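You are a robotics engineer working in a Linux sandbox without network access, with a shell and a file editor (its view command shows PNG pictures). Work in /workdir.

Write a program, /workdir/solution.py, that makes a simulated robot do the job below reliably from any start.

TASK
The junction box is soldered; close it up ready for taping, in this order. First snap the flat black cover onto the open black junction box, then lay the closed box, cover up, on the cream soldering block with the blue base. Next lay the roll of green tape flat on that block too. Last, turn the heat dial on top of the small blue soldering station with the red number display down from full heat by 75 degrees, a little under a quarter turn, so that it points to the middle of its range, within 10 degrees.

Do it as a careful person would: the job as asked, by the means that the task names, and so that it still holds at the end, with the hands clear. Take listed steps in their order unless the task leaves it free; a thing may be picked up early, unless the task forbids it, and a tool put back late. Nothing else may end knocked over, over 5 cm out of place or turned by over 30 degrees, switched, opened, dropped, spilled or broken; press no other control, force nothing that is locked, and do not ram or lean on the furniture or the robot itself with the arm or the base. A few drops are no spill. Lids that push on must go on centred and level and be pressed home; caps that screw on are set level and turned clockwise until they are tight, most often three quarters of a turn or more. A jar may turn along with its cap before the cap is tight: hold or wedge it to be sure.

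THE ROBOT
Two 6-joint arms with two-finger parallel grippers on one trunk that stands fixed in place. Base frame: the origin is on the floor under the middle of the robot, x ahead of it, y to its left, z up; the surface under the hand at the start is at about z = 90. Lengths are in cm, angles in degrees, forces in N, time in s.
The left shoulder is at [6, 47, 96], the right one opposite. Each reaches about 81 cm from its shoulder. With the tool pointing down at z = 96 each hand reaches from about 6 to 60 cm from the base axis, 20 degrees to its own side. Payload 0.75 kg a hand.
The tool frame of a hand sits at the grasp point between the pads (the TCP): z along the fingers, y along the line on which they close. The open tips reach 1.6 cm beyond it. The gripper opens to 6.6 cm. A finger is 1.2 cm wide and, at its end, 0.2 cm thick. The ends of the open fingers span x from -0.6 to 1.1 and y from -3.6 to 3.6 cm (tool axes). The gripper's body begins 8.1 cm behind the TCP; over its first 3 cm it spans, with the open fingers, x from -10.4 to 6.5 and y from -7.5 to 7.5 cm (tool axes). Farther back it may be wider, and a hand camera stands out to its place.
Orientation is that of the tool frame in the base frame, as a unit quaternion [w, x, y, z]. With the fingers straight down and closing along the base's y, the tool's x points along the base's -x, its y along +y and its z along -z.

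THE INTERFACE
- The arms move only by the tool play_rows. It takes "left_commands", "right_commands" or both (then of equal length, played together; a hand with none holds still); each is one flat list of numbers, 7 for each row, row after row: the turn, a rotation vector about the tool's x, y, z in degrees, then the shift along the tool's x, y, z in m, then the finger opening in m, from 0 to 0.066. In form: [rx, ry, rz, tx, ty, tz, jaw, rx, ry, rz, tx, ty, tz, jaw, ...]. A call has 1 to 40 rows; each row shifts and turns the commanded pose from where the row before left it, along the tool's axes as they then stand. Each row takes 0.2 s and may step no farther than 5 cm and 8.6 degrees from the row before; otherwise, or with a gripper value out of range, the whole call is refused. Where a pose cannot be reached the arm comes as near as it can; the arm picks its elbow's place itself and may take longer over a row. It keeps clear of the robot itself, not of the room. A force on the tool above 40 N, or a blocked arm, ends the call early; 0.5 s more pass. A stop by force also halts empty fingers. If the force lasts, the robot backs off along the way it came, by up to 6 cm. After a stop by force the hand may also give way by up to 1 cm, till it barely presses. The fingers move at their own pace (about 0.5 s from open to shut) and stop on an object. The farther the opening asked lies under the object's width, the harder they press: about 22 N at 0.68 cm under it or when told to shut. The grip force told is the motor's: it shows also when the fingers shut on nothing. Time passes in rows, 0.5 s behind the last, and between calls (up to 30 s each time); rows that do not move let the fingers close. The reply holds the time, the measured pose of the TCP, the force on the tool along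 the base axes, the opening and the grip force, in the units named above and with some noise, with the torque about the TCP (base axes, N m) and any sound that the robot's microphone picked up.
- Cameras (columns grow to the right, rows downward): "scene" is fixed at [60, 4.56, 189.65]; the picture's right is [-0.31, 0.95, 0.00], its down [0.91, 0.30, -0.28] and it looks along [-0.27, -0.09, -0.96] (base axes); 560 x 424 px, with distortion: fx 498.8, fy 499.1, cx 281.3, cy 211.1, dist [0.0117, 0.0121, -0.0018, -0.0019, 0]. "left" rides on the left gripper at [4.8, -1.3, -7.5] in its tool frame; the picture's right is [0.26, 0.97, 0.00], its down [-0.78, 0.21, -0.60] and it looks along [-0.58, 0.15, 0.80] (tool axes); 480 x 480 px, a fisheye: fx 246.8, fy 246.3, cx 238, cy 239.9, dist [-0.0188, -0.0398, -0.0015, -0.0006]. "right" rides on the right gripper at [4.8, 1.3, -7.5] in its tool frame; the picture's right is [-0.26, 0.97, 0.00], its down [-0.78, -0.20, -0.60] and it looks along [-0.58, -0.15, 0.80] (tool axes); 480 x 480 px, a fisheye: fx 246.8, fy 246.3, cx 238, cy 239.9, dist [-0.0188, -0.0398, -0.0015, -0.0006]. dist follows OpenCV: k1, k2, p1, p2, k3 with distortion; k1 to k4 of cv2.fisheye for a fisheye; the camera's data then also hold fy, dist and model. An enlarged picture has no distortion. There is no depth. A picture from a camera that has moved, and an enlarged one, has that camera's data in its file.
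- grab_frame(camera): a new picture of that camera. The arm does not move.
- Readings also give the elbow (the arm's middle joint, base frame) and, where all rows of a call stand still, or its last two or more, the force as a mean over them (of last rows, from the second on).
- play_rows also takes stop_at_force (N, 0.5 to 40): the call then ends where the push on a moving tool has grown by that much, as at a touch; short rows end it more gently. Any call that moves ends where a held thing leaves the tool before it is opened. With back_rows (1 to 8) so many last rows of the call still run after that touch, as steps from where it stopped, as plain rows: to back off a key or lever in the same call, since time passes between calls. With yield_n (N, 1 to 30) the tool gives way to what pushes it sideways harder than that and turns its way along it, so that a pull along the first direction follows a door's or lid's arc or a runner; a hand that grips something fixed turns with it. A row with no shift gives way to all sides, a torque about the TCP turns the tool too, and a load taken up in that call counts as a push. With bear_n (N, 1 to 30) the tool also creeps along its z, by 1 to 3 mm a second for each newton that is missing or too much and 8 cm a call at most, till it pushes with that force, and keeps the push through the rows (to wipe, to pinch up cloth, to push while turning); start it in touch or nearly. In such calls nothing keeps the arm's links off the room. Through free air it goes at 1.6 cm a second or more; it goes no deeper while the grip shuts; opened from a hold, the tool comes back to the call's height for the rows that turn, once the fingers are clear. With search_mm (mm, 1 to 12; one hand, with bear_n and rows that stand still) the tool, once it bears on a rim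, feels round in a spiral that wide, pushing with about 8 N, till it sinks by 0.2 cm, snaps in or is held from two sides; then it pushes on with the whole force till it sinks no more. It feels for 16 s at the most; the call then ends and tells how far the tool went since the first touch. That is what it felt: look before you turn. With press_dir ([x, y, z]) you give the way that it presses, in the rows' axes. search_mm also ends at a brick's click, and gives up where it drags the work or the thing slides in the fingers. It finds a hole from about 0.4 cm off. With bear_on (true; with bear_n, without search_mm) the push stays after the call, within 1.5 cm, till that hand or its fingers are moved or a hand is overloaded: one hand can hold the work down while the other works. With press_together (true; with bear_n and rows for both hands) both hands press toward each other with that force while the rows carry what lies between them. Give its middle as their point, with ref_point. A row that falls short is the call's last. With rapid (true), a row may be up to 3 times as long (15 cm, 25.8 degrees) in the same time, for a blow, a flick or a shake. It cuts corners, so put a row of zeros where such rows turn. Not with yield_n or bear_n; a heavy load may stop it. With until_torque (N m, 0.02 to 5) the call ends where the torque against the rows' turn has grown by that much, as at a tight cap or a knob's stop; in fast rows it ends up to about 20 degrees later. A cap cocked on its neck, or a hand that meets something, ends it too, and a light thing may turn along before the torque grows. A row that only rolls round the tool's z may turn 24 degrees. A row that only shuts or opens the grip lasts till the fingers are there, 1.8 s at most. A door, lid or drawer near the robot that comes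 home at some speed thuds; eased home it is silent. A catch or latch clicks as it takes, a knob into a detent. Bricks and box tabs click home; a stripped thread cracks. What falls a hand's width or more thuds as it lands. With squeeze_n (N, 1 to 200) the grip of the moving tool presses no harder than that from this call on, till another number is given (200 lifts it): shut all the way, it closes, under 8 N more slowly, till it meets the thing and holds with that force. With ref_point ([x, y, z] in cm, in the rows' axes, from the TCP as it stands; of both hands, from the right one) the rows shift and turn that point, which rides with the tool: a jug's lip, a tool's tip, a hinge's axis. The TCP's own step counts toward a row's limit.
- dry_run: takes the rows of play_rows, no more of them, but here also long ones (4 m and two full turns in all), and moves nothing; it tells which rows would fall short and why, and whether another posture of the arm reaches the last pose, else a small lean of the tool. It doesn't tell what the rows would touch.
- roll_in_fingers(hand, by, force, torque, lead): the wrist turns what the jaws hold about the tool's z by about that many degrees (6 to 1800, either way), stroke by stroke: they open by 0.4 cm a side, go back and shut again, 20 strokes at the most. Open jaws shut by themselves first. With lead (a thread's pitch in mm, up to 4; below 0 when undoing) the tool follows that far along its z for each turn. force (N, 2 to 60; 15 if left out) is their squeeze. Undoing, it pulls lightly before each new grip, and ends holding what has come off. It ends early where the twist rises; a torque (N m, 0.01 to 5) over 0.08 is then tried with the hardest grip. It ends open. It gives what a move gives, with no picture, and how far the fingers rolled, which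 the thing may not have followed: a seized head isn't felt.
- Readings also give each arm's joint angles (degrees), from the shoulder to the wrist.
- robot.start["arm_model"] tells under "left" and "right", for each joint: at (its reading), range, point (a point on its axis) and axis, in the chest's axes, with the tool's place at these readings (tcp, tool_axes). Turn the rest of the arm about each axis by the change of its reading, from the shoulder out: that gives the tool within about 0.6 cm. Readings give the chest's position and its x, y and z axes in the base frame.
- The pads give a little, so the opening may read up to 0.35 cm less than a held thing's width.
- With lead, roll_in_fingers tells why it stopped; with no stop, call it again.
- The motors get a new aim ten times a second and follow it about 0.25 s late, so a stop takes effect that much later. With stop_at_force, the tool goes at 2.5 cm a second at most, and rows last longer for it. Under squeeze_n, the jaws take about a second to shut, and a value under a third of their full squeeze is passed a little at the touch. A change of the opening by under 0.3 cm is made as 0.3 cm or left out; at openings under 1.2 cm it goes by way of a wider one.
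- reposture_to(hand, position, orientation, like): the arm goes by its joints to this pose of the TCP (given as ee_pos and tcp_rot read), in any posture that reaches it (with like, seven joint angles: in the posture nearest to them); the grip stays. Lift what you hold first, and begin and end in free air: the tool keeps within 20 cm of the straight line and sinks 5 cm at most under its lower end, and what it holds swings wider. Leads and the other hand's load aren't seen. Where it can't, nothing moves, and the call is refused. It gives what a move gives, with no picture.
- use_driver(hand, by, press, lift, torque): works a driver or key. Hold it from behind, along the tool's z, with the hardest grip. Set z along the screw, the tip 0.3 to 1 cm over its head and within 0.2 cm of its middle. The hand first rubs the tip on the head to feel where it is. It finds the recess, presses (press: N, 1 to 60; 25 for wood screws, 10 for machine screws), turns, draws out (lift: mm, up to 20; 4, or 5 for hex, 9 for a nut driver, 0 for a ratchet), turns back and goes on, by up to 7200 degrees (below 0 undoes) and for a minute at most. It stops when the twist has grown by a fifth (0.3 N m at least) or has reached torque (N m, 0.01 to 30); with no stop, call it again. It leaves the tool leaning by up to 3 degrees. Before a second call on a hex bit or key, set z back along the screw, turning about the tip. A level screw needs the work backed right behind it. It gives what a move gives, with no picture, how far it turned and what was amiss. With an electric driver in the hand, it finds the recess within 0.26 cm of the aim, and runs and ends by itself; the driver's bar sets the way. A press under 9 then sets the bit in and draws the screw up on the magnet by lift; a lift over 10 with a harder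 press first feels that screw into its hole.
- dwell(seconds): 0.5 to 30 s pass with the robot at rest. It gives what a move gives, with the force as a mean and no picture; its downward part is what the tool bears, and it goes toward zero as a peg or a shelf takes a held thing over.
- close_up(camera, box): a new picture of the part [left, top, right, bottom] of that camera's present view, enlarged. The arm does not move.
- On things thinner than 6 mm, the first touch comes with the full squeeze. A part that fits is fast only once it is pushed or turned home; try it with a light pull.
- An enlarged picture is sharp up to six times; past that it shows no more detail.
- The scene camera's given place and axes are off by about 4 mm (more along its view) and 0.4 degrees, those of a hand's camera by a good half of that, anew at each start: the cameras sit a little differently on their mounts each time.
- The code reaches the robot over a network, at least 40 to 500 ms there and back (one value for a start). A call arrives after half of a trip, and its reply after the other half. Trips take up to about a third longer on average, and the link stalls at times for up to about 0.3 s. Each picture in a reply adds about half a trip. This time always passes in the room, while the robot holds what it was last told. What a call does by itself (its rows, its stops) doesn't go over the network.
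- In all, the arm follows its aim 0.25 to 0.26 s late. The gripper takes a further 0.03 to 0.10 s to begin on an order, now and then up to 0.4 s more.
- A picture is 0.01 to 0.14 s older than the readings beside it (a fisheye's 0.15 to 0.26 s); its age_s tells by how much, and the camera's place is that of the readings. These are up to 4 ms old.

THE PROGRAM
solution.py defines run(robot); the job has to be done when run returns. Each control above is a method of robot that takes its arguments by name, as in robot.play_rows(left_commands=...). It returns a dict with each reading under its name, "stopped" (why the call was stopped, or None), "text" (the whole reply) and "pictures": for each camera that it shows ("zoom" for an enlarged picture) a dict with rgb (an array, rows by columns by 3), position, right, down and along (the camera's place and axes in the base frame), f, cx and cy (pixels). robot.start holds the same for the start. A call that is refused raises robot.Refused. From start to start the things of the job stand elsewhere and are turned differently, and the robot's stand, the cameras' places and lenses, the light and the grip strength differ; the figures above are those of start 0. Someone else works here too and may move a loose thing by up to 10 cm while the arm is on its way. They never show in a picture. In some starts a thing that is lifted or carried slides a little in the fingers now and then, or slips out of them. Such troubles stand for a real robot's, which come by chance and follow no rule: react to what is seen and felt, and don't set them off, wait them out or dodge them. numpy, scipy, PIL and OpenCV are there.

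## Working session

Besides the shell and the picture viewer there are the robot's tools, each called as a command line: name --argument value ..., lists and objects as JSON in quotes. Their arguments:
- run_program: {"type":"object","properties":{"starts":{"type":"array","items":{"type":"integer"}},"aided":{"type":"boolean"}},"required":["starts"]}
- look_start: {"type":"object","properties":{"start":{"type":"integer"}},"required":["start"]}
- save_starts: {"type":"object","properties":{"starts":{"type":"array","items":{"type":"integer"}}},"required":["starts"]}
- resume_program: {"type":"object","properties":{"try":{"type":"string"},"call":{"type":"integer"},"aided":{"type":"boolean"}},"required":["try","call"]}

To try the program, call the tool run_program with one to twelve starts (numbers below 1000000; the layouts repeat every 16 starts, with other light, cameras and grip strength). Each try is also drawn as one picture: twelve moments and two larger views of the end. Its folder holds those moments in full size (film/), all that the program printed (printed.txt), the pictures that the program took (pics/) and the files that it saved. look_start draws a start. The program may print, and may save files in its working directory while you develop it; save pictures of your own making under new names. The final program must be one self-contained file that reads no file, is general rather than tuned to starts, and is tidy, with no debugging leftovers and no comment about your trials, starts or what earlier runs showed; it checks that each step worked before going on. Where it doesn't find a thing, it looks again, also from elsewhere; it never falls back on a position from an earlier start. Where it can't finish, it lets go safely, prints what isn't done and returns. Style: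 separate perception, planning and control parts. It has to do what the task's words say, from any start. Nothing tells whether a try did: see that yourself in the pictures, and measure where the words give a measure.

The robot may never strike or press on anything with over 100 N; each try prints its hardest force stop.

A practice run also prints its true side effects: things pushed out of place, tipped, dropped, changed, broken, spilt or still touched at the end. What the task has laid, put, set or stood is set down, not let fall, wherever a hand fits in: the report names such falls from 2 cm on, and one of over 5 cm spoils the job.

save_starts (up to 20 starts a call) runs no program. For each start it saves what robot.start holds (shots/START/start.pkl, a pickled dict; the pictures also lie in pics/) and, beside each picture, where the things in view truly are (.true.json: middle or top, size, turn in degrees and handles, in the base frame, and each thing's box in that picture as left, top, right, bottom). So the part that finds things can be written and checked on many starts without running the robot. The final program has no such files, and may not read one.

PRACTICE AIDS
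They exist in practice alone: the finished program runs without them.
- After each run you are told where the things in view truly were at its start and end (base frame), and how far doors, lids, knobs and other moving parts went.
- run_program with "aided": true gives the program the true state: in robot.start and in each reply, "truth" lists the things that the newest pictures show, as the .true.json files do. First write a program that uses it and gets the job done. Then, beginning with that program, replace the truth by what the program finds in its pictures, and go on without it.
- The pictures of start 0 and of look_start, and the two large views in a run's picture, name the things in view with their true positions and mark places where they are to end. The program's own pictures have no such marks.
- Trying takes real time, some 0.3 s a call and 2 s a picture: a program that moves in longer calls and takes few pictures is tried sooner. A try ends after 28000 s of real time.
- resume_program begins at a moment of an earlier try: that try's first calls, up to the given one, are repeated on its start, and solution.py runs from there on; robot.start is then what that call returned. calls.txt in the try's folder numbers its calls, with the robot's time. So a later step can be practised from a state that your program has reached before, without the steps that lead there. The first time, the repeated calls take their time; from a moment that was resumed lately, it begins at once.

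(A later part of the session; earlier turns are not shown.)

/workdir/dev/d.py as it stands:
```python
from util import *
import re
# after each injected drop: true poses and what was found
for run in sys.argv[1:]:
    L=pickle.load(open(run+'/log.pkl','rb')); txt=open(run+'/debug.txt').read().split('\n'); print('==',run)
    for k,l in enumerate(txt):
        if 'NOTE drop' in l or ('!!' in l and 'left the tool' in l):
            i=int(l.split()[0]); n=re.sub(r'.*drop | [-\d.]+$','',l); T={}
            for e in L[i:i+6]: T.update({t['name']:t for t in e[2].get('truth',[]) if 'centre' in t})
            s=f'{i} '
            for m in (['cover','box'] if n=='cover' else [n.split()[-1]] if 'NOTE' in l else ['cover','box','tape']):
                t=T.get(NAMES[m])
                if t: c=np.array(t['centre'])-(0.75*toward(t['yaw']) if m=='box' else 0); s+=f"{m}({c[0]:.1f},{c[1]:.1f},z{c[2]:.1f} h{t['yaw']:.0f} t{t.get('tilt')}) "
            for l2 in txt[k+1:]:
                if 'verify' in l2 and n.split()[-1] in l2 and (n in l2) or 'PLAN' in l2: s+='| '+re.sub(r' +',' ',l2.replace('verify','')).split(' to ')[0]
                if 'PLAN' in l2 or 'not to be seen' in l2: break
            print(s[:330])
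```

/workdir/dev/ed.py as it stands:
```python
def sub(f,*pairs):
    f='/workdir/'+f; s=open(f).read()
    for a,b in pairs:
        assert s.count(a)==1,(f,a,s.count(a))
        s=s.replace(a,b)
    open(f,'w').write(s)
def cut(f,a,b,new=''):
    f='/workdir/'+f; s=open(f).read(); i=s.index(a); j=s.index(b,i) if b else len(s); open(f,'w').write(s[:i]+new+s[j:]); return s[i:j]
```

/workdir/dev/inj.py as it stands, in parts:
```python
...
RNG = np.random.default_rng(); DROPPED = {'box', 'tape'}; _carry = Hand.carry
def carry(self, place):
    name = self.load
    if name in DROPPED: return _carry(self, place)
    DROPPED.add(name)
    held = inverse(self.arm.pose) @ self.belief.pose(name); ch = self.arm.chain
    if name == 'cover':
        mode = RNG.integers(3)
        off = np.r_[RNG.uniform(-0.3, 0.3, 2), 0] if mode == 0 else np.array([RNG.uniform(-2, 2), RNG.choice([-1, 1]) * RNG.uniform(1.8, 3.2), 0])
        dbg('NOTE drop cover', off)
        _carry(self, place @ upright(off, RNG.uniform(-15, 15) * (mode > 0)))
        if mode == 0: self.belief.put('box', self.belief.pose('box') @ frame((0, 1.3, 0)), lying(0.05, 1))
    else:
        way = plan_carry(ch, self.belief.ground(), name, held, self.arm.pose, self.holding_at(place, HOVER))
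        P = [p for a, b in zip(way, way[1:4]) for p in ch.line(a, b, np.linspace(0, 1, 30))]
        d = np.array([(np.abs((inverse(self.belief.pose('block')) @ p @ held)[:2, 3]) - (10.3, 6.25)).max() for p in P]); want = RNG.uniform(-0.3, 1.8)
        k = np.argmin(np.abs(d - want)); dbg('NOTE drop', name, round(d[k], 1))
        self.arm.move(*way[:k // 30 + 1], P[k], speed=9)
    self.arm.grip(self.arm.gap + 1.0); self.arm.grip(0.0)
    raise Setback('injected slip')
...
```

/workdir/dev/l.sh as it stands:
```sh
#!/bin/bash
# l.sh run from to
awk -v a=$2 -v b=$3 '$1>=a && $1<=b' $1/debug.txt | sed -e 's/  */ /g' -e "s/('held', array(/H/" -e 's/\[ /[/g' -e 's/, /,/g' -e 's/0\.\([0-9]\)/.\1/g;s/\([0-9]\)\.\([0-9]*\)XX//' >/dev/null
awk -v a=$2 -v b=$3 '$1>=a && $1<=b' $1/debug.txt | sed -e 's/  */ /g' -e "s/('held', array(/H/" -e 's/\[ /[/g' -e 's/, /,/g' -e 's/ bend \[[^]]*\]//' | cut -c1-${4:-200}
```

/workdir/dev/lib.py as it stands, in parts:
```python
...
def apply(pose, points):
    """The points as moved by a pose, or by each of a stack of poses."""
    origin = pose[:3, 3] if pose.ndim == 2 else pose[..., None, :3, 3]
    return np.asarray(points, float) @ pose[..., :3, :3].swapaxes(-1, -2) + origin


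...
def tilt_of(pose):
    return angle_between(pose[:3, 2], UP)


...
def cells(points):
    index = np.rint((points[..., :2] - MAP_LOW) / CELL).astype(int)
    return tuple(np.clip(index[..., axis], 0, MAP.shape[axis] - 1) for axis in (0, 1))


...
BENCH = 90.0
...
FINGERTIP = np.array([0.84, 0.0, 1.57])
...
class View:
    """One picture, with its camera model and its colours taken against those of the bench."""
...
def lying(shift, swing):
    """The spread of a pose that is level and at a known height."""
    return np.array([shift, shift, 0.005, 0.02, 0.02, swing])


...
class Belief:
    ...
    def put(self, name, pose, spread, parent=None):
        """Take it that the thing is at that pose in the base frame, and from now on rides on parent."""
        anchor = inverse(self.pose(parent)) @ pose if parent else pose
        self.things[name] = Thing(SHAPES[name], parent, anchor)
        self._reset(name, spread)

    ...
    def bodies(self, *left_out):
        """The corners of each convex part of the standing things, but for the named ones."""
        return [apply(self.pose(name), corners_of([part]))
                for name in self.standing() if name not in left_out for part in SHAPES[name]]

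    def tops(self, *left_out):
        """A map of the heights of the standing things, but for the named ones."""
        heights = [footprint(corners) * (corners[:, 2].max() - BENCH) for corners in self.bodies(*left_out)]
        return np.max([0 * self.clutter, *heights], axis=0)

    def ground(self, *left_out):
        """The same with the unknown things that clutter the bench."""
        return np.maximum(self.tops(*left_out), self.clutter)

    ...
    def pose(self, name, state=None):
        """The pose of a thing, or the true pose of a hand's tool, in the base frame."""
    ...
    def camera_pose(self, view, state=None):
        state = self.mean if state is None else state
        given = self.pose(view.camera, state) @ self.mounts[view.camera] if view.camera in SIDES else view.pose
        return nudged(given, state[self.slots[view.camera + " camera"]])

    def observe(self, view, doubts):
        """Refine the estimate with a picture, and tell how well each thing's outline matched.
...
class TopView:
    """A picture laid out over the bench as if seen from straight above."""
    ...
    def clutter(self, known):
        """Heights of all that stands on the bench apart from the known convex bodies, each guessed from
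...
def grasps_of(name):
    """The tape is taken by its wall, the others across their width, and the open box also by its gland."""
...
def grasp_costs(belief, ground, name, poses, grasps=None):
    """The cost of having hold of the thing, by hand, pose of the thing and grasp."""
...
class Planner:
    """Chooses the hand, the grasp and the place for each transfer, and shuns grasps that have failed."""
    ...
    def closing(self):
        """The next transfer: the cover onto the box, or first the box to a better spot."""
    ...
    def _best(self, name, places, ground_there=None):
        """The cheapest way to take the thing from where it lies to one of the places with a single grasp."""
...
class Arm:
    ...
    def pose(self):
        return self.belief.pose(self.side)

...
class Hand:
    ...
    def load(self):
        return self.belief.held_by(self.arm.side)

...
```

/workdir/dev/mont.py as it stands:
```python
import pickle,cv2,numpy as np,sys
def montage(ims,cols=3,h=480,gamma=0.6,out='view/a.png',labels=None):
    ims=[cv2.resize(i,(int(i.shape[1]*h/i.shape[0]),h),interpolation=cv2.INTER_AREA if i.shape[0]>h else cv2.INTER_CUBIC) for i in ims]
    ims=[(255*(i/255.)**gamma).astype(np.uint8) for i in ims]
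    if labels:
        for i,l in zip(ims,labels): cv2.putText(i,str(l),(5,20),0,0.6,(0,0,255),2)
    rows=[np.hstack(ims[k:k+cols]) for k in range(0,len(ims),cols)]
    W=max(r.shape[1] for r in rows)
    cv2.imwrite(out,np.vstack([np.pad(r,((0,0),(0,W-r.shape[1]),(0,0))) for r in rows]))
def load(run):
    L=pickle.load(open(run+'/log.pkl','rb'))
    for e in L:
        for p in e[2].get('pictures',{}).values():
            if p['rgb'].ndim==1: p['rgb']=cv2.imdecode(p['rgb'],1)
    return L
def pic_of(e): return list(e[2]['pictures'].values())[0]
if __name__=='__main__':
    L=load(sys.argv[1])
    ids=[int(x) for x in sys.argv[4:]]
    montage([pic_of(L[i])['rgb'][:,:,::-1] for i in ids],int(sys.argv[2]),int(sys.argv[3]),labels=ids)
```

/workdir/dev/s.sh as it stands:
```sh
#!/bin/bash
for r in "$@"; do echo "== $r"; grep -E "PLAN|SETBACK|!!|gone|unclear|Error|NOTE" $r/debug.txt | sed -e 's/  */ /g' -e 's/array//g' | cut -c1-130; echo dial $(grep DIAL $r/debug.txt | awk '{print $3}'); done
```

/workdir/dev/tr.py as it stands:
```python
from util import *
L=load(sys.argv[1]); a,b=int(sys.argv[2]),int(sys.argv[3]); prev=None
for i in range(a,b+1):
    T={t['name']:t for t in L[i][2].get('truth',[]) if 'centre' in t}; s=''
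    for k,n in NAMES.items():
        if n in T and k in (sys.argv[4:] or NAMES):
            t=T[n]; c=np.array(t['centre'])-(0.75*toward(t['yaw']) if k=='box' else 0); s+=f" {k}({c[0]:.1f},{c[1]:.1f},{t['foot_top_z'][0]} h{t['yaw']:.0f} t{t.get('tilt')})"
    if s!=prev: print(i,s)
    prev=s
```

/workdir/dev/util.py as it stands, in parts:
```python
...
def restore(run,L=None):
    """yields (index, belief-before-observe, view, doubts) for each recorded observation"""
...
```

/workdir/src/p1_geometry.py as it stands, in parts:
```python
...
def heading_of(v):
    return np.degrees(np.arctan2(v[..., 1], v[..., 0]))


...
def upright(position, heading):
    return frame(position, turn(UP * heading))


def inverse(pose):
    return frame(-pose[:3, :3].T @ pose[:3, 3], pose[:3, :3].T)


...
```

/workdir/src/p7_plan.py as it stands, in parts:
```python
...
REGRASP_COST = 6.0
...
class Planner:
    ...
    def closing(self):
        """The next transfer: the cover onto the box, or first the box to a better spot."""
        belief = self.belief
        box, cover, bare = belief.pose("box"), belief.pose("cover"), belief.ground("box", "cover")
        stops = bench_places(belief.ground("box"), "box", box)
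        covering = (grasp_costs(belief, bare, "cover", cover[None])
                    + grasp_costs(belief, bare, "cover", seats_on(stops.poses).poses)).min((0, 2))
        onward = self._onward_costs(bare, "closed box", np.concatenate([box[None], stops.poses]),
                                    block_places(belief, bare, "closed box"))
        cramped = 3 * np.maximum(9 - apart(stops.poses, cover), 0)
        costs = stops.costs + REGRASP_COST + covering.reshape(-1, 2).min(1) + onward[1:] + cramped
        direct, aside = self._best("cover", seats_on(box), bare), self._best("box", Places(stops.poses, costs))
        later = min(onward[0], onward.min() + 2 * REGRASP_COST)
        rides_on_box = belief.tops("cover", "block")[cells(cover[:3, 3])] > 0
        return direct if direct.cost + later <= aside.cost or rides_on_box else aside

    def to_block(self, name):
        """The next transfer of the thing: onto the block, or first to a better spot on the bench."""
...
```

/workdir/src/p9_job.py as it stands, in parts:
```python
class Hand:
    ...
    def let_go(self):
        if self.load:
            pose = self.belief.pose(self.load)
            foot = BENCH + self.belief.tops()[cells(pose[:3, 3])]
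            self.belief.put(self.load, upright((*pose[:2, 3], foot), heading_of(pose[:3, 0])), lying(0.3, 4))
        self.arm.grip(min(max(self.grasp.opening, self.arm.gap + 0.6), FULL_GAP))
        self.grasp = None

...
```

run_program --starts '[40,41,42,43,44,45]' --aided true

```text
start 40: the program ran to its end; ended at 219 s after 156 calls; force stops 0; side effects: none; picture: runs/025_start40/film.png
truly, at the start (base frame, cm): middle junction box middle [42.5, 5.4, 90.8], turned 142.0 degrees; soldering block top [57.9, 16.7, 92.0], turned 86.0 degrees; insulating tape middle [31.7, 11.7, 90.9], turned 95.0 degrees; soldering heat dial middle [68.0, -15.0, 98.5], turned to 75.0 degrees (shut -75.0, open 75.0); flux dish middle [32.0, 20.0, 91.4], turned -90.0 degrees; middle junction box lid middle [32.0, 4.0, 90.3], turned -90.0 degrees; soldering iron cord middle [40.1, -17.2, 90.8]; soldering iron middle [48.7, -8.3, 95.0], turned -90.0 degrees; soldering iron stand middle [50.7, -8.5, 93.6], turned -90.0 degrees; soldering block middle [57.9, 16.7, 91.0], turned 86.0 degrees; soldering tip cleaner middle [54.5, -1.5, 92.1], turned -90.0 degrees; test button middle [60.5, 37.5, 105.6], slid to -0.0 (shut 0.0, open 0.5); grey bench drawer middle [40.2, 15.0, 73.9], slid to 0.0 (shut 0.0, open 36.0); cell tester power switch middle [60.5, 43.5, 105.7], turned to 8.0 degrees (shut 8.0, open -8.0)
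truly, at the end (base frame, cm): middle junction box middle [57.1, 13.1, 92.8], turned 131.0 degrees; soldering block top [57.9, 16.7, 92.0], turned 86.0 degrees; insulating tape middle [31.7, 11.7, 90.9], turned 95.0 degrees; soldering heat dial middle [68.0, -15.0, 98.5], turned to 75.0 degrees (shut -75.0, open 75.0); flux dish middle [32.0, 20.0, 91.4], turned -90.0 degrees; soldering iron cord middle [40.1, -17.2, 90.8]; cell tester power switch middle [60.5, 43.5, 105.7], turned to 8.0 degrees (shut 8.0, open -8.0); test button middle [60.5, 37.5, 105.6], slid to -0.0 (shut 0.0, open 0.5)
truly, parts that move: soldering heat dial turns from -75 (shut) to 75 (open) degrees: 75 at the start, 75 to 75 on the way, 75 at the end; test button slides from 0 (shut) to 5 (open) mm: -0 at the start, -0 to -0 on the way, -0 at the end; grey bench drawer slides from 0 (shut) to 360 (open) mm: 0 at the start, 0 to 0 on the way, 0 at the end; cell tester power switch turns from 8 (shut) to -8 (open) degrees: 8 at the start, 8 to 8 on the way, 8 at the end
Setback: injected slip
Setback: injected slip

start 41: the program ran to its end; ended at 226 s after 142 calls; force stops 0; side effects: none; picture: runs/025_start41/film.png
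truly, at the start (base frame, cm): middle junction box middle [38.8, 3.0, 90.8], turned -92.0 degrees; soldering block top [54.0, 14.0, 92.0], turned -92.0 degrees; insulating tape middle [41.4, 12.8, 90.9], turned -95.0 degrees; soldering heat dial middle [68.0, -15.0, 98.5], turned to 75.0 degrees (shut -75.0, open 75.0); flux dish middle [32.0, 20.0, 91.4], turned -90.0 degrees; middle junction box lid middle [32.0, 4.0, 90.3], turned -90.0 degrees; soldering iron middle [48.8, -8.3, 95.0], turned -90.0 degrees; soldering iron cord middle [40.1, -17.2, 90.8]; soldering block middle [54.0, 14.0, 91.0], turned -92.0 degrees; soldering iron stand middle [50.8, -8.5, 93.6], turned -90.0 degrees; soldering tip cleaner middle [54.5, -1.5, 92.1], turned -90.0 degrees; test button middle [60.5, 37.5, 105.6], slid to -0.0 (shut 0.0, open 0.5); grey bench drawer middle [40.2, 15.0, 73.9], slid to 0.0 (shut 0.0, open 36.0); cell tester power switch middle [60.5, 43.5, 105.7], turned to 8.0 degrees (shut 8.0, open -8.0); cell tester drawer middle [60.2, 47.5, 93.1], slid to 0.0 (shut 0.0, open 16.5)
truly, at the end (base frame, cm): middle junction box middle [54.2, 9.4, 92.8], turned -47.0 degrees; soldering block top [54.0, 14.0, 92.0], turned -92.0 degrees; insulating tape middle [41.4, 12.8, 90.9], turned -95.0 degrees; soldering heat dial middle [68.0, -15.0, 98.5], turned to 75.0 degrees (shut -75.0, open 75.0); flux dish middle [32.0, 20.0, 91.4], turned -90.0 degrees; soldering iron cord middle [40.1, -17.2, 90.8]; test button middle [60.5, 37.5, 105.6], slid to -0.0 (shut 0.0, open 0.5); cell tester power switch middle [60.5, 43.5, 105.7], turned to 8.0 degrees (shut 8.0, open -8.0)
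truly, parts that move: soldering heat dial turns from -75 (shut) to 75 (open) degrees: 75 at the start, 75 to 75 on the way, 75 at the end; test button slides from 0 (shut) to 5 (open) mm: -0 at the start, -0 to -0 on the way, -0 at the end; grey bench drawer slides from 0 (shut) to 360 (open) mm: 0 at the start, 0 to 0 on the way, 0 at the end; cell tester power switch turns from 8 (shut) to -8 (open) degrees: 8 at the start, 8 to 8 on the way, 8 at the end; cell tester drawer slides from 0 (shut) to 165 (open) mm: 0 at the start, 0 to 0 on the way, 0 at the end
Setback: injected slip
Setback: injected slip

start 42: the program ran to its end; ended at 252 s after 168 calls; force stops 1, the hardest at 40 N; side effects: none; picture: runs/025_start42/film.png
truly, at the start (base frame, cm): middle junction box middle [35.9, -7.9, 90.8], turned 20.0 degrees; soldering block top [59.0, 9.0, 92.0], turned -92.0 degrees; insulating tape middle [42.6, 24.4, 90.9], turned 81.0 degrees; soldering heat dial middle [73.0, -20.0, 98.5], turned to 75.0 degrees (shut -75.0, open 75.0); middle junction box lid middle [37.0, -1.0, 90.3], turned -90.0 degrees; flux dish middle [37.0, 15.0, 91.4], turned -90.0 degrees; soldering iron cord middle [45.1, -22.2, 90.8]; soldering iron middle [53.7, -13.3, 95.0], turned -90.0 degrees; soldering iron stand middle [55.7, -13.5, 93.6], turned -90.0 degrees; soldering tip cleaner middle [59.5, -6.5, 92.1], turned -90.0 degrees; soldering block middle [59.0, 9.0, 91.0], turned -92.0 degrees; grey bench drawer middle [45.2, 10.0, 73.9], slid to 0.0 (shut 0.0, open 36.0)
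truly, at the end (base frame, cm): middle junction box middle [58.4, 7.4, 92.8], turned 148.0 degrees; soldering block top [59.0, 9.0, 92.0], turned -92.0 degrees; insulating tape middle [42.6, 24.4, 90.9], turned 81.0 degrees; soldering heat dial middle [73.0, -20.0, 98.5], turned to 75.0 degrees (shut -75.0, open 75.0); flux dish middle [37.0, 15.0, 91.4], turned -90.0 degrees; soldering iron cord middle [45.1, -22.2, 90.8]; cell tester power switch middle [65.5, 38.5, 105.7], turned to 8.0 degrees (shut 8.0, open -8.0); test button middle [65.5, 32.5, 105.6], slid to -0.0 (shut 0.0, open 0.5)
truly, parts that move: soldering heat dial turns from -75 (shut) to 75 (open) degrees: 75 at the start, 75 to 75 on the way, 75 at the end; grey bench drawer slides from 0 (shut) to 360 (open) mm: 0 at the start, 0 to 0 on the way, 0 at the end; test button slides from 0 (shut) to 5 (open) mm: -0 at the start, -0 to -0 on the way, -0 at the end; cell tester power switch turns from 8 (shut) to -8 (open) degrees: 8 at the start, 8 to 8 on the way, 8 at the end; cell tester drawer slides from 0 (shut) to 165 (open) mm: 0 at the start, 0 to 0 on the way, 0 at the end
Setback: injected slip
Setback: injected slip
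Setback: the left arm stopped: stopped in row 2 (left hand): the force on the tool passed its limit at 40 N (the readings are from after the stop); the commanded pose is now the measured one

start 43: the program ran to its end; ended at 513 s after 260 calls; force stops 1, the hardest at 40 N; side effects: jbox tipped; picture: runs/025_start43/film.png
truly, at the start (base frame, cm): middle junction box middle [44.2, 1.5, 90.8], turned 71.0 degrees; soldering block top [59.0, 9.0, 92.0], turned -92.0 degrees; insulating tape middle [46.0, 11.0, 90.9], turned -90.0 degrees; soldering heat dial middle [73.0, -20.0, 98.5], turned to 75.0 degrees (shut -75.0, open 75.0); flux dish middle [37.0, 15.0, 91.4], turned -90.0 degrees; middle junction box lid middle [37.0, -1.0, 90.3], turned -90.0 degrees; soldering iron cord middle [45.1, -22.2, 90.8]; soldering iron middle [53.7, -13.3, 95.0], turned -90.0 degrees; soldering iron stand middle [55.7, -13.5, 93.6], turned -90.0 degrees; soldering block middle [59.0, 9.0, 91.0], turned -92.0 degrees; soldering tip cleaner middle [59.5, -6.5, 92.1], turned -90.0 degrees; grey bench drawer middle [45.2, 10.0, 73.9], slid to 0.0 (shut 0.0, open 36.0); test button middle [65.5, 32.5, 105.6], slid to -0.0 (shut 0.0, open 0.5)
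truly, at the end (base frame, cm): middle junction box middle [43.9, 2.7, 91.8], turned 74.0 degrees; soldering block top [59.0, 9.0, 92.0], turned -92.0 degrees; insulating tape middle [46.0, 11.0, 90.9], turned -90.0 degrees; soldering heat dial middle [73.0, -20.0, 98.5], turned to 75.0 degrees (shut -75.0, open 75.0); flux dish middle [37.0, 15.0, 91.4], turned -90.0 degrees; soldering iron cord middle [45.1, -22.2, 90.8]
truly, parts that move: soldering heat dial turns from -75 (shut) to 75 (open) degrees: 75 at the start, 75 to 75 on the way, 75 at the end; grey bench drawer slides from 0 (shut) to 360 (open) mm: 0 at the start, 0 to 0 on the way, 0 at the end; test button slides from 0 (shut) to 5 (open) mm: -0 at the start, -0 to -0 on the way, -0 at the end; cell tester power switch turns from 8 (shut) to -8 (open) degrees: 8 at the start, 8 to 8 on the way, 8 at the end; cell tester drawer slides from 0 (shut) to 165 (open) mm: 0 at the start, 0 to 0 on the way, 0 at the end; belt dial turns from -40 (shut) to 40 (open) degrees: 40 at the start, 40 to 40 on the way, 40 at the end; emergency stop button slides from 0 (shut) to 8 (open) mm: 0 at the start, 0 to 0 on the way, 0 at the end; start button slides from 0 (shut) to 5 (open) mm: -0 at the start, -0 to -0 on the way, -0 at the end
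Setback: injected slip
Setback: the cover is not where it was
Setback: the right arm stopped: stopped in row 5 (right hand): the force on the tool passed its limit at 40 N (the readings are from after the stop); the commanded pose is now the measured one
Setback: the box is not to be seen
Setback: the box is not to be seen
Setback: the box is not to be seen
Setback: the box is not to be seen
Setback: the box is not to be seen
Not done: snap the cover onto the box.
Not done: lay the closed box on the block.

start 44: the program ran to its end; ended at 226 s after 127 calls; force stops 0; side effects: none; picture: runs/025_start44/film.png
truly, at the start (base frame, cm): middle junction box middle [37.5, 6.9, 90.8], turned 106.0 degrees; soldering block top [58.1, 17.2, 92.0], turned -88.0 degrees; insulating tape middle [40.6, 16.8, 90.9], turned 17.0 degrees; soldering heat dial middle [68.0, -15.0, 98.5], turned to 75.0 degrees (shut -75.0, open 75.0); middle junction box lid middle [32.0, 4.0, 90.3], turned -90.0 degrees; flux dish middle [32.0, 20.0, 91.4], turned -90.0 degrees; soldering iron middle [48.8, -8.3, 95.0], turned -90.0 degrees; soldering iron cord middle [40.1, -17.2, 90.8]; soldering iron stand middle [50.8, -8.5, 93.6], turned -90.0 degrees; soldering tip cleaner middle [54.5, -1.5, 92.1], turned -90.0 degrees; soldering block middle [58.1, 17.2, 91.0], turned -88.0 degrees; test button middle [60.5, 37.5, 105.6], slid to -0.0 (shut 0.0, open 0.5); cell tester power switch middle [60.5, 43.5, 105.7], turned to 8.0 degrees (shut 8.0, open -8.0); grey bench drawer middle [40.2, 15.0, 73.9], slid to 0.0 (shut 0.0, open 36.0)
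truly, at the end (base frame, cm): middle junction box middle [57.5, 14.6, 92.8], turned 152.0 degrees; soldering block top [58.1, 17.2, 92.0], turned -88.0 degrees; insulating tape middle [40.6, 16.8, 90.9], turned 17.0 degrees; soldering heat dial middle [68.0, -15.0, 98.5], turned to 75.0 degrees (shut -75.0, open 75.0); flux dish middle [32.0, 20.0, 91.4], turned -90.0 degrees; soldering iron cord middle [40.1, -17.2, 90.8]; cell tester power switch middle [60.5, 43.5, 105.7], turned to 8.0 degrees (shut 8.0, open -8.0); test button middle [60.5, 37.5, 105.6], slid to -0.0 (shut 0.0, open 0.5)
truly, parts that move: soldering heat dial turns from -75 (shut) to 75 (open) degrees: 75 at the start, 75 to 75 on the way, 75 at the end; test button slides from 0 (shut) to 5 (open) mm: -0 at the start, -0 to -0 on the way, -0 at the end; cell tester power switch turns from 8 (shut) to -8 (open) degrees: 8 at the start, 8 to 8 on the way, 8 at the end; grey bench drawer slides from 0 (shut) to 360 (open) mm: 0 at the start, 0 to 0 on the way, 0 at the end
Setback: injected slip
Setback: injected slip

start 45: the program ran to its end; ended at 382 s after 213 calls; force stops 1, the hardest at 40 N; side effects: none; picture: runs/025_start45/film.png
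truly, at the start (base frame, cm): middle junction box middle [40.3, 2.6, 90.8], turned 75.0 degrees; soldering block top [56.9, 19.1, 92.0], turned -74.0 degrees; insulating tape middle [40.8, 21.8, 90.9], turned 77.0 degrees; soldering heat dial middle [68.0, -15.0, 98.5], turned to 75.0 degrees (shut -75.0, open 75.0); flux dish middle [32.0, 20.0, 91.4], turned -90.0 degrees; middle junction box lid middle [32.0, 4.0, 90.3], turned -90.0 degrees; soldering iron middle [48.8, -8.3, 95.0], turned -90.0 degrees; soldering iron cord middle [40.1, -17.2, 90.8]; soldering iron stand middle [50.8, -8.5, 93.6], turned -90.0 degrees; soldering block middle [56.9, 19.1, 91.0], turned -74.0 degrees; soldering tip cleaner middle [54.5, -1.5, 92.1], turned -90.0 degrees; test button middle [60.5, 37.5, 105.6], slid to -0.0 (shut 0.0, open 0.5); grey bench drawer middle [40.2, 15.0, 73.9], slid to 0.0 (shut 0.0, open 36.0); cell tester power switch middle [60.5, 43.5, 105.7], turned to 8.0 degrees (shut 8.0, open -8.0)
truly, at the end (base frame, cm): middle junction box middle [40.3, 2.6, 90.8], turned 75.0 degrees; soldering block top [56.9, 19.1, 92.0], turned -74.0 degrees; insulating tape middle [40.8, 21.8, 90.9], turned 77.0 degrees; soldering heat dial middle [68.0, -15.0, 98.5], turned to 75.0 degrees (shut -75.0, open 75.0); flux dish middle [32.0, 20.0, 91.4], turned -90.0 degrees; soldering iron cord middle [40.5, -17.8, 90.8]; cell tester power switch middle [60.5, 43.5, 105.7], turned to 8.0 degrees (shut 8.0, open -8.0); test button middle [60.5, 37.5, 105.6], slid to -0.0 (shut 0.0, open 0.5)
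truly, parts that move: soldering heat dial turns from -75 (shut) to 75 (open) degrees: 75 at the start, 75 to 75 on the way, 75 at the end; test button slides from 0 (shut) to 5 (open) mm: -0 at the start, -0 to -0 on the way, -0 at the end; grey bench drawer slides from 0 (shut) to 360 (open) mm: 0 at the start, 0 to 0 on the way, 0 at the end; cell tester power switch turns from 8 (shut) to -8 (open) degrees: 8 at the start, 8 to 8 on the way, 8 at the end
Setback: injected slip
Setback: the right arm stopped: stopped in row 9 (right hand): the force on the tool passed its limit at 40 N (the readings are from after the stop); the commanded pose is now the measured one
Setback: the fingers did not get round the cover
Setback: the fingers did not get round the cover
Setback: the fingers did not get round the cover
Setback: the fingers did not get round the cover
Setback: the fingers did not get round the cover
Setback: the fingers did not get round the cover
Not done: snap the cover onto the box.
Not done: lay the closed box on the block.
```

```bash
cd /workdir && for s in 42 43 45; do dev/s.sh runs/025_start$s | grep -vE "unclear|gone" | head -14; done; python3 dev/d.py runs/025_start4{0,1,2,3,4,5}
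```

```text
== runs/025_start42
14 PLAN cover cost 0.5 right lean 18 x 0 open 5.2 to (33.47,-7.27,91.37 h20 t0)
29 NOTE drop cover [0.85 3.2 0. ]
32 SETBACK injected slip
44 PLAN box cost 10.7 right lean 26 x 0 open 5.0 to (42.43,1.23,90.00 h80 t0)
72 PLAN cover cost 1.1 right lean 26 x 0 open 5.2 to (42.65,1.30,91.37 h81 t0)
89 !! snap None
99 PLAN closed box cost 1.8 left lean 40 x 0 open 5.2 to (57.18,5.62,92.00 h133 t0)
109 NOTE drop closed box 0.8
112 SETBACK injected slip
142 PLAN closed box cost 5.4 left lean 33 x 0 open 5.2 to (57.43,6.37,91.99 h148 t0)
160 !! None stopped in row 2 (left hand): the force on the tool passed its limit at 40 N (the readings are from after the stop); t
160 SETBACK the left arm stopped: stopped in row 2 (left hand): the force on the tool passed its limit at 40 N (the readings are f
dial
== runs/025_start43
14 PLAN cover cost 0.6 right lean 26 x 0 open 5.2 to (42.62,1.38,91.37 h71 t0)
24 NOTE drop cover [1.22 1.87 0. ]
27 SETBACK injected slip
40 PLAN cover cost 35.8 right lean 26 x 0 open 4.7 to (42.80,1.24,91.37 h71 t0)
47 SETBACK the cover is not where it was
61 PLAN cover cost 12.0 right lean 33 x -1 open 4.7 to (42.77,1.28,91.37 h71 t0)
69 !! None stopped in row 5 (right hand): the force on the tool passed its limit at 40 N (the readings are from after the stop); t
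69 SETBACK the right arm stopped: stopped in row 5 (right hand): the force on the tool passed its limit at 40 N (the readings are 
106 SETBACK the box is not to be seen
140 SETBACK the box is not to be seen
174 SETBACK the box is not to be seen
208 SETBACK the box is not to be seen
242 SETBACK the box is not to be seen
== runs/025_start45
14 PLAN cover cost 0.8 left lean 18 x 0 open 5.2 to (39.51,2.46,91.37 h75 t0)
24 NOTE drop cover [-1.92 -2.59 0. ]
27 SETBACK injected slip
39 PLAN cover cost 73.7 right lean 40 x 1 open 4.7 to (39.79,2.04,91.37 h75 t0)
53 !! None stopped in row 9 (right hand): the force on the tool passed its limit at 40 N (the readings are from after the stop); t
53 SETBACK the right arm stopped: stopped in row 9 (right hand): the force on the tool passed its limit at 40 N (the readings are 
63 PLAN cover cost 44.7 right lean 33 x 0 open 4.7 to (39.77,1.95,91.36 h75 t0)
78 SETBACK the fingers did not get round the cover
88 PLAN cover cost 49.7 right lean 40 x 2 open 4.7 to (39.78,1.93,91.35 h75 t0)
103 SETBACK the fingers did not get round the cover
113 PLAN cover cost 51.5 right lean 40 x 2 open 4.7 to (39.76,1.91,91.34 h75 t0)
128 SETBACK the fingers did not get round the cover
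138 PLAN cover cost 48.2 right lean 33 x -1 open 4.7 to (39.75,1.88,91.33 h75 t0)
== runs/025_start40Traceback (most recent call last):
  File "/workdir/dev/d.py", line 12, in <module>
    t=T.get(NAMES[m])
            ~~~~~^^^
KeyError: ']'
```

```bash
cd /workdir && for s in 40 41 42 43 44 45; do echo == $s; n=$(grep "NOTE drop cover" runs/025_start$s/debug.txt | awk '{print $1}'); grep "NOTE drop cover" runs/025_start$s/debug.txt; python3 dev/tr.py runs/025_start$s $((n+1)) $((n+3)) box cover; dev/l.sh runs/025_start$s $((n+8)) $((n+30)) 120 | grep -E "verify (box|cover|closed)|PLAN" | head -9; done; dev/l.sh runs/025_start42 140 162 170 | tail -22;  python3 dev/tr.py runs/025_start42 140 162 box
```

```text
== 40
24 NOTE drop cover [-0.18 -2.11  0.  ]
25  box(43.1,4.9,90.0 h142 t0) cover(44.7,6.4,93.2 h-52 t0)
26  box(43.1,4.8,90.0 h142 t0) cover(45.7,8.2,90.0 h-42 t0)
37 verify box there 0.98 (43.48,5.03,90.00 h142 t0)
39 verify cover there 0.96 (45.98,8.27,90.00 h138 t0)
39 PLAN box cost 9.5 left lean 26 x 0 open 5.0 to (37.46,2.01,90.00 h112 t0)
== 41
24 NOTE drop cover [ 1.22 -3.04  0.  ]
25  box(38.8,3.7,90.0 h-92 t0) cover(41.9,5.2,93.0 h-88 t0)
26  box(38.8,3.7,90.0 h-92 t0) cover(42.2,5.5,89.8 h-91 t27)
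37 verify box there 0.97 (37.98,3.97,90.01 h-92 t0)
39 verify cover unclear 0.62 (41.75,5.75,90.00 h90 t0)
40 verify cover unclear 0.55 (37.82,4.03,91.66 h84 t0)
41 verify cover gone 0.38 (41.49,7.72,91.78 h90 t3)
42 verify cover unclear 0.48 (45.50,-9.25,90.00 h0 t0)
43 verify cover unclear 0.34 (43.72,5.75,90.21 h90 t8)
45 verify cover there 0.93 (41.27,5.59,90.56 h89 t29)
53 verify box there 0.97 (38.03,3.85,90.01 h-92 t0)
== 42
29 NOTE drop cover [0.85 3.2  0.  ]
30  box(35.2,-8.2,90.0 h20 t0) cover(34.5,-4.6,93.4 h-165 t0)
31  box(35.2,-8.2,90.0 h20 t0) cover(34.2,-3.3,90.0 h-170 t0)
42 verify box there 0.98 (33.53,-7.77,90.00 h20 t0)
44 verify cover there 0.95 (32.43,-2.97,90.00 h10 t0)
44 PLAN box cost 10.7 right lean 26 x 0 open 5.0 to (42.43,1.23,90.00 h80 t0)
== 43
24 NOTE drop cover [1.22 1.87 0.  ]
25  box(44.0,0.8,90.0 h71 t0) cover(42.8,2.5,92.8 h-100 t1)
26  box(44.1,0.8,90.0 h71 t0) cover(41.7,3.1,89.8 h-108 t37)
37 verify box there 1.00 (42.85,1.30,90.00 h71 t0)
39 verify cover unclear 0.53 (43.10,0.76,91.65 h72 t0)
40 verify cover there 0.98 (40.56,3.71,90.21 h73 t37)
40 PLAN cover cost 35.8 right lean 26 x 0 open 4.7 to (42.80,1.24,91.37 h71 t0)
== 44
24 NOTE drop cover [-0.24  0.05  0.  ]
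25  box(37.7,6.2,90.0 h106 t0) cover(37.8,6.1,93.1 h-73 t1)
26  box(37.7,6.2,90.0 h107 t0) cover(37.9,5.9,91.4 h-75 t5)
37 verify box gone -0.19 (36.20,5.69,90.00 h107 t0)
38 verify box unclear 0.35 (37.50,5.75,90.00 h108 t0)
39 verify box unclear 0.51 (44.75,-7.75,90.00 h180 t0)
40 verify box unclear 0.42 (42.75,-8.00,90.00 h12 t0)
41 verify box gone 0.37 (44.00,-4.75,90.00 h-18 t0)
42 verify box unclear 0.29 (22.75,4.50,90.00 h-102 t0)
43 verify closed box there 0.94 (37.57,5.96,90.00 h106 t0)
45 verify cover there 0.88 (37.72,5.71,91.42 h106 t7)
45 PLAN cover cost 0.1 left lean 10 x 0 open 5.2 to (37.57,5.93,91.37 h107 t0)
== 45
24 NOTE drop cover [-1.92 -2.59  0.  ]
25  box(40.1,1.9,90.0 h75 t0) cover(42.1,-0.5,92.9 h-119 t1)
26  box(40.1,1.9,90.0 h75 t0) cover(42.4,-0.6,89.8 h-109 t37)
37 verify box there 0.87 (39.67,2.06,90.00 h75 t0)
39 verify cover there 0.92 (41.78,-0.51,90.19 h71 t38)
39 PLAN cover cost 73.7 right lean 40 x 1 open 4.7 to (39.79,2.04,91.37 h75 t0)
144 see left ['closed box'] leftF:25/0/22 block:2/0/0 station:23/16/8 closed box:59/1/10 chi 3 [0.06 0.11 -0.19 -0.1 -0.09 0.33] 
145 mv l [48.52 3.85 96.26] err [0.01 0.08 -0.1 ] F [2.5,-3.5,6.3] 5.16
146 see left ['closed box'] leftF:27/0/14 block:6/0/0 station:12/19/11 closed box:78/0/13 chi 4 [-0.06 -0.08 0.06 -0.11 0.22 0.13] 
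147 mv l [48.54 3.88 95.29] err [-0.09 -0.07 -0.06] F [0.3,-1.9,4.7] 5.16
148 mv l [48.54 3.88 93.36] err [-0.04 -0.01 -0. ] F [2.5,-4.0,5.7] 5.16
149 see left [] leftF:36/0/4 block:10/0/0 station:12/8/6 closed box:10/3/83 chi 1 [0.02 -0.01 0.03 -0.04 -0.03 -0.09] 
150 grip 0.0 3.82
151 mv l [48.51 3.9 94.98] err [-0.03 0.07 0.04] F [-1.3,1.1,-10.4] 3.82
152 see left ['closed box'] leftF:16/0/1 block:18/0/0 station:9/8/6 closed box:72/1/9 chi 9 [-0.01 0.02 -0. -0.11 0.02 -0.09] H[0.16,-0.05,0.03,-1.96,-0.54,-5.79]))
152 way [48.5 3.97 96.12] [51.17 4.68 96.12] [54.72 5.63 96.12] [57.39 6.35 96.12] [57.39 6.35 96.12]
153 mv l [57.39 6.35 96.12] err [0.07 0.02 -0.11] F [-25.9,21.4,-6.6] 3.8
154 see left ['closed box'] leftF:18/0/0 closed box:9/45/28 chi 14 [0. 0. 0. 0. 0. 0.] H[0.16,-0.05,0.03,-1.96,-0.54,-5.79]))
154 see left ['closed box'] leftF:28/0/0 closed box:81/0/3 chi 25 [0. 0. -0. 0.01 0. 0. ] H[-0.41,-0. ,-0.87,-1.65,7.46,1.57]))
155 mv l [57.32 6.48 95.97] err [0.18 0.08 -0.13] F [-24.0,19.6,-7.2] 3.8
156 mv l [57.32 6.48 95.07] err [0.3 0.11 0.37] F [28.3,-22.8,6.4] 3.8
157 press 0 [57.72 6.68 95.85] [3.1,-2.1,2.6]
158 grip 5.15 5.1
159 mv l [56.14 7.87 99.36] err [0.18 -0.19 -0.47] F [30.2,-23.8,6.3] 5.1
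160 !! None stopped in row 2 (left hand): the force on the tool passed its limit at 40 N (the readings are from after the stop); the commanded pose is now the measured on
160 SETBACK the left arm stopped: stopped in row 2 (left hand): the force on the tool passed its limit at 40 N (the readings are from after the stop); the commanded pose 
161 mv l [54.46 9.16 102.59] err [-0.09 0.01 -0.4 ] F [28.8,-23.3,7.7] 6.6
162 mv l [21.84 39.93 117.57] err [-0.5 0.57 0.06] F [8.2,-4.8,9.6] 6.6
140  box(50.7,3.4,89.8 h99 t28)
148  box(50.7,3.5,90.0 h91 t38)
150  box(50.7,3.4,89.9 h95 t32)
151  box(50.7,3.6,91.8 h95 t32)
153  box(59.2,6.4,92.0 h156 t8)
155  box(58.7,6.9,92.4 h148 t0)
156  box(58.8,6.9,92.0 h148 t1)
157  box(58.9,7.0,92.4 h148 t1)
158  box(59.0,7.0,92.0 h148 t0)
```

```bash
cd /workdir && cat > dev/t2.py <<'E'
from util import *
def state(run,at):
    L=load(run)
    for i,b,v,pic,d in restore(run,L):
        if i==at: b.observe(v(),d); keep=b
        if i>at: break
    b=keep
    pic=[e[2]['pictures']['scene'] for e in L[:at+1] if 'scene' in e[2].get('pictures',{})][-1]; sv=View('scene',pic)
    b.clutter=TopView(sv,b.camera_pose(sv)).clutter(b.bodies()); return b
if __name__=='__main__':
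  for run,at in (('runs/025_start43',40),('runs/025_start45',39),('runs/024_start37',39)):
    b=state(run,at); P=Planner(b); _best=P._best
    def best(*a):
        t=_best(*a); print('  ',t.name,round(t.cost,1),t.side,t.grasp.width,apply(t.grasp.pose,FINGERTIP),round(180-tilt_of(t.grasp.pose)),t.place[:3,3]); return t
    P._best=best; print(run, b.tops('cover','block')[cells(b.pose('cover')[:3,3])]); P.closing()
    g=grasps_of('box'); c=grasp_costs(b,b.ground('box'),'box',b.pose('box')[None])[:,0]; print(c[:,-9:],c[:,:-9].min())
E
python3 dev/t2.py
```

```text
runs/025_start43 0.0
   cover 35.7 right 3.85 [0.   0.   0.18] 26 [42.79  1.24 91.37]
   box 61.7 left 1.2 [4.9 0.  0.3] 40 [33.79 -4.76 90.  ]
[[1044.4    36.52   26.16   23.78   22.83   14.17   29.86   33.38 1049.96]
 [1061.76 1058.7  1049.81 1047.89 1046.94 1038.25 1046.65 1046.78 1047.72]] 20.73375627053086
runs/025_start45 0.0
   cover 73.8 right 3.85 [1.   0.   0.24] 40 [39.79  2.04 91.37]
   box 81.1 left 1.2 [4.9 0.  0.3] 10 [33.79  5.04 90.  ]
[[   3.74    3.04    3.09    3.15    3.2     3.25    4.8     5.31 1008.02]
 [1027.24 1027.29 1027.33 1027.36 1027.39 1027.41 1023.21 1023.21 1023.22]] 5.673000369689348
runs/024_start37 0.0
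   cover 22.2 left 3.85 [0.   0.   0.18] 26 [42.78  3.4  91.37]
   box 49.4 left 3.6 [2.   0.   0.47] 18 [45.78 24.4  90.  ]
[[1027.38 1027.43 1032.81 1033.49 1036.51 1039.53 1023.2  1023.2  1023.2 ]
 [1023.78 1023.84 1021.33   14.31   14.76   16.47 1025.18 1025.28 1025.39]] 15.191425645589776
```

```bash
cd /workdir && python3 - <<'E'
import sys; sys.path.insert(0,'/workdir/dev')
from ed import *
sub('src/p7_plan.py',("""        covering = (grasp_costs(belief, bare, "cover", cover[None])
""","""        covering = (grasp_costs(belief, bare, "cover", levelled(cover, BENCH)[None])
"""),
("""        later = min(onward[0], onward.min() + 2 * REGRASP_COST)
        rides_on_box = belief.tops("cover", "block")[cells(cover[:3, 3])] > 0
        return direct if direct.cost + later <= aside.cost or rides_on_box else aside
""","""        later = min(onward[0], onward.min() + 2 * REGRASP_COST)
        flipping = direct.cost * tilt_of(cover) / 30
        rides_on_box = belief.tops("cover", "block")[cells(cover[:3, 3])] > 0
        return direct if direct.cost + later + flipping <= aside.cost or rides_on_box else aside
"""))
sub('src/p1_geometry.py',("""def inverse(pose):""","""def levelled(pose, height):
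    return upright((*pose[:2, 3], height), heading_of(pose[:3, 0]))


def inverse(pose):"""))
sub('src/p9_job.py',("""            self.belief.put(self.load, upright((*pose[:2, 3], foot), heading_of(pose[:3, 0])), lying(0.3, 4))
""","""            self.belief.put(self.load, levelled(pose, foot), lying(0.3, 4))
"""))
sub('dev/inj.py',("mode = RNG.integers(3)","mode = 1"),("RNG.uniform(1.8, 3.2)","RNG.uniform(1.7, 2.6)"))
E
dev/build.sh dev/rec.py dev/inj.py
```

```text
(no output)
```

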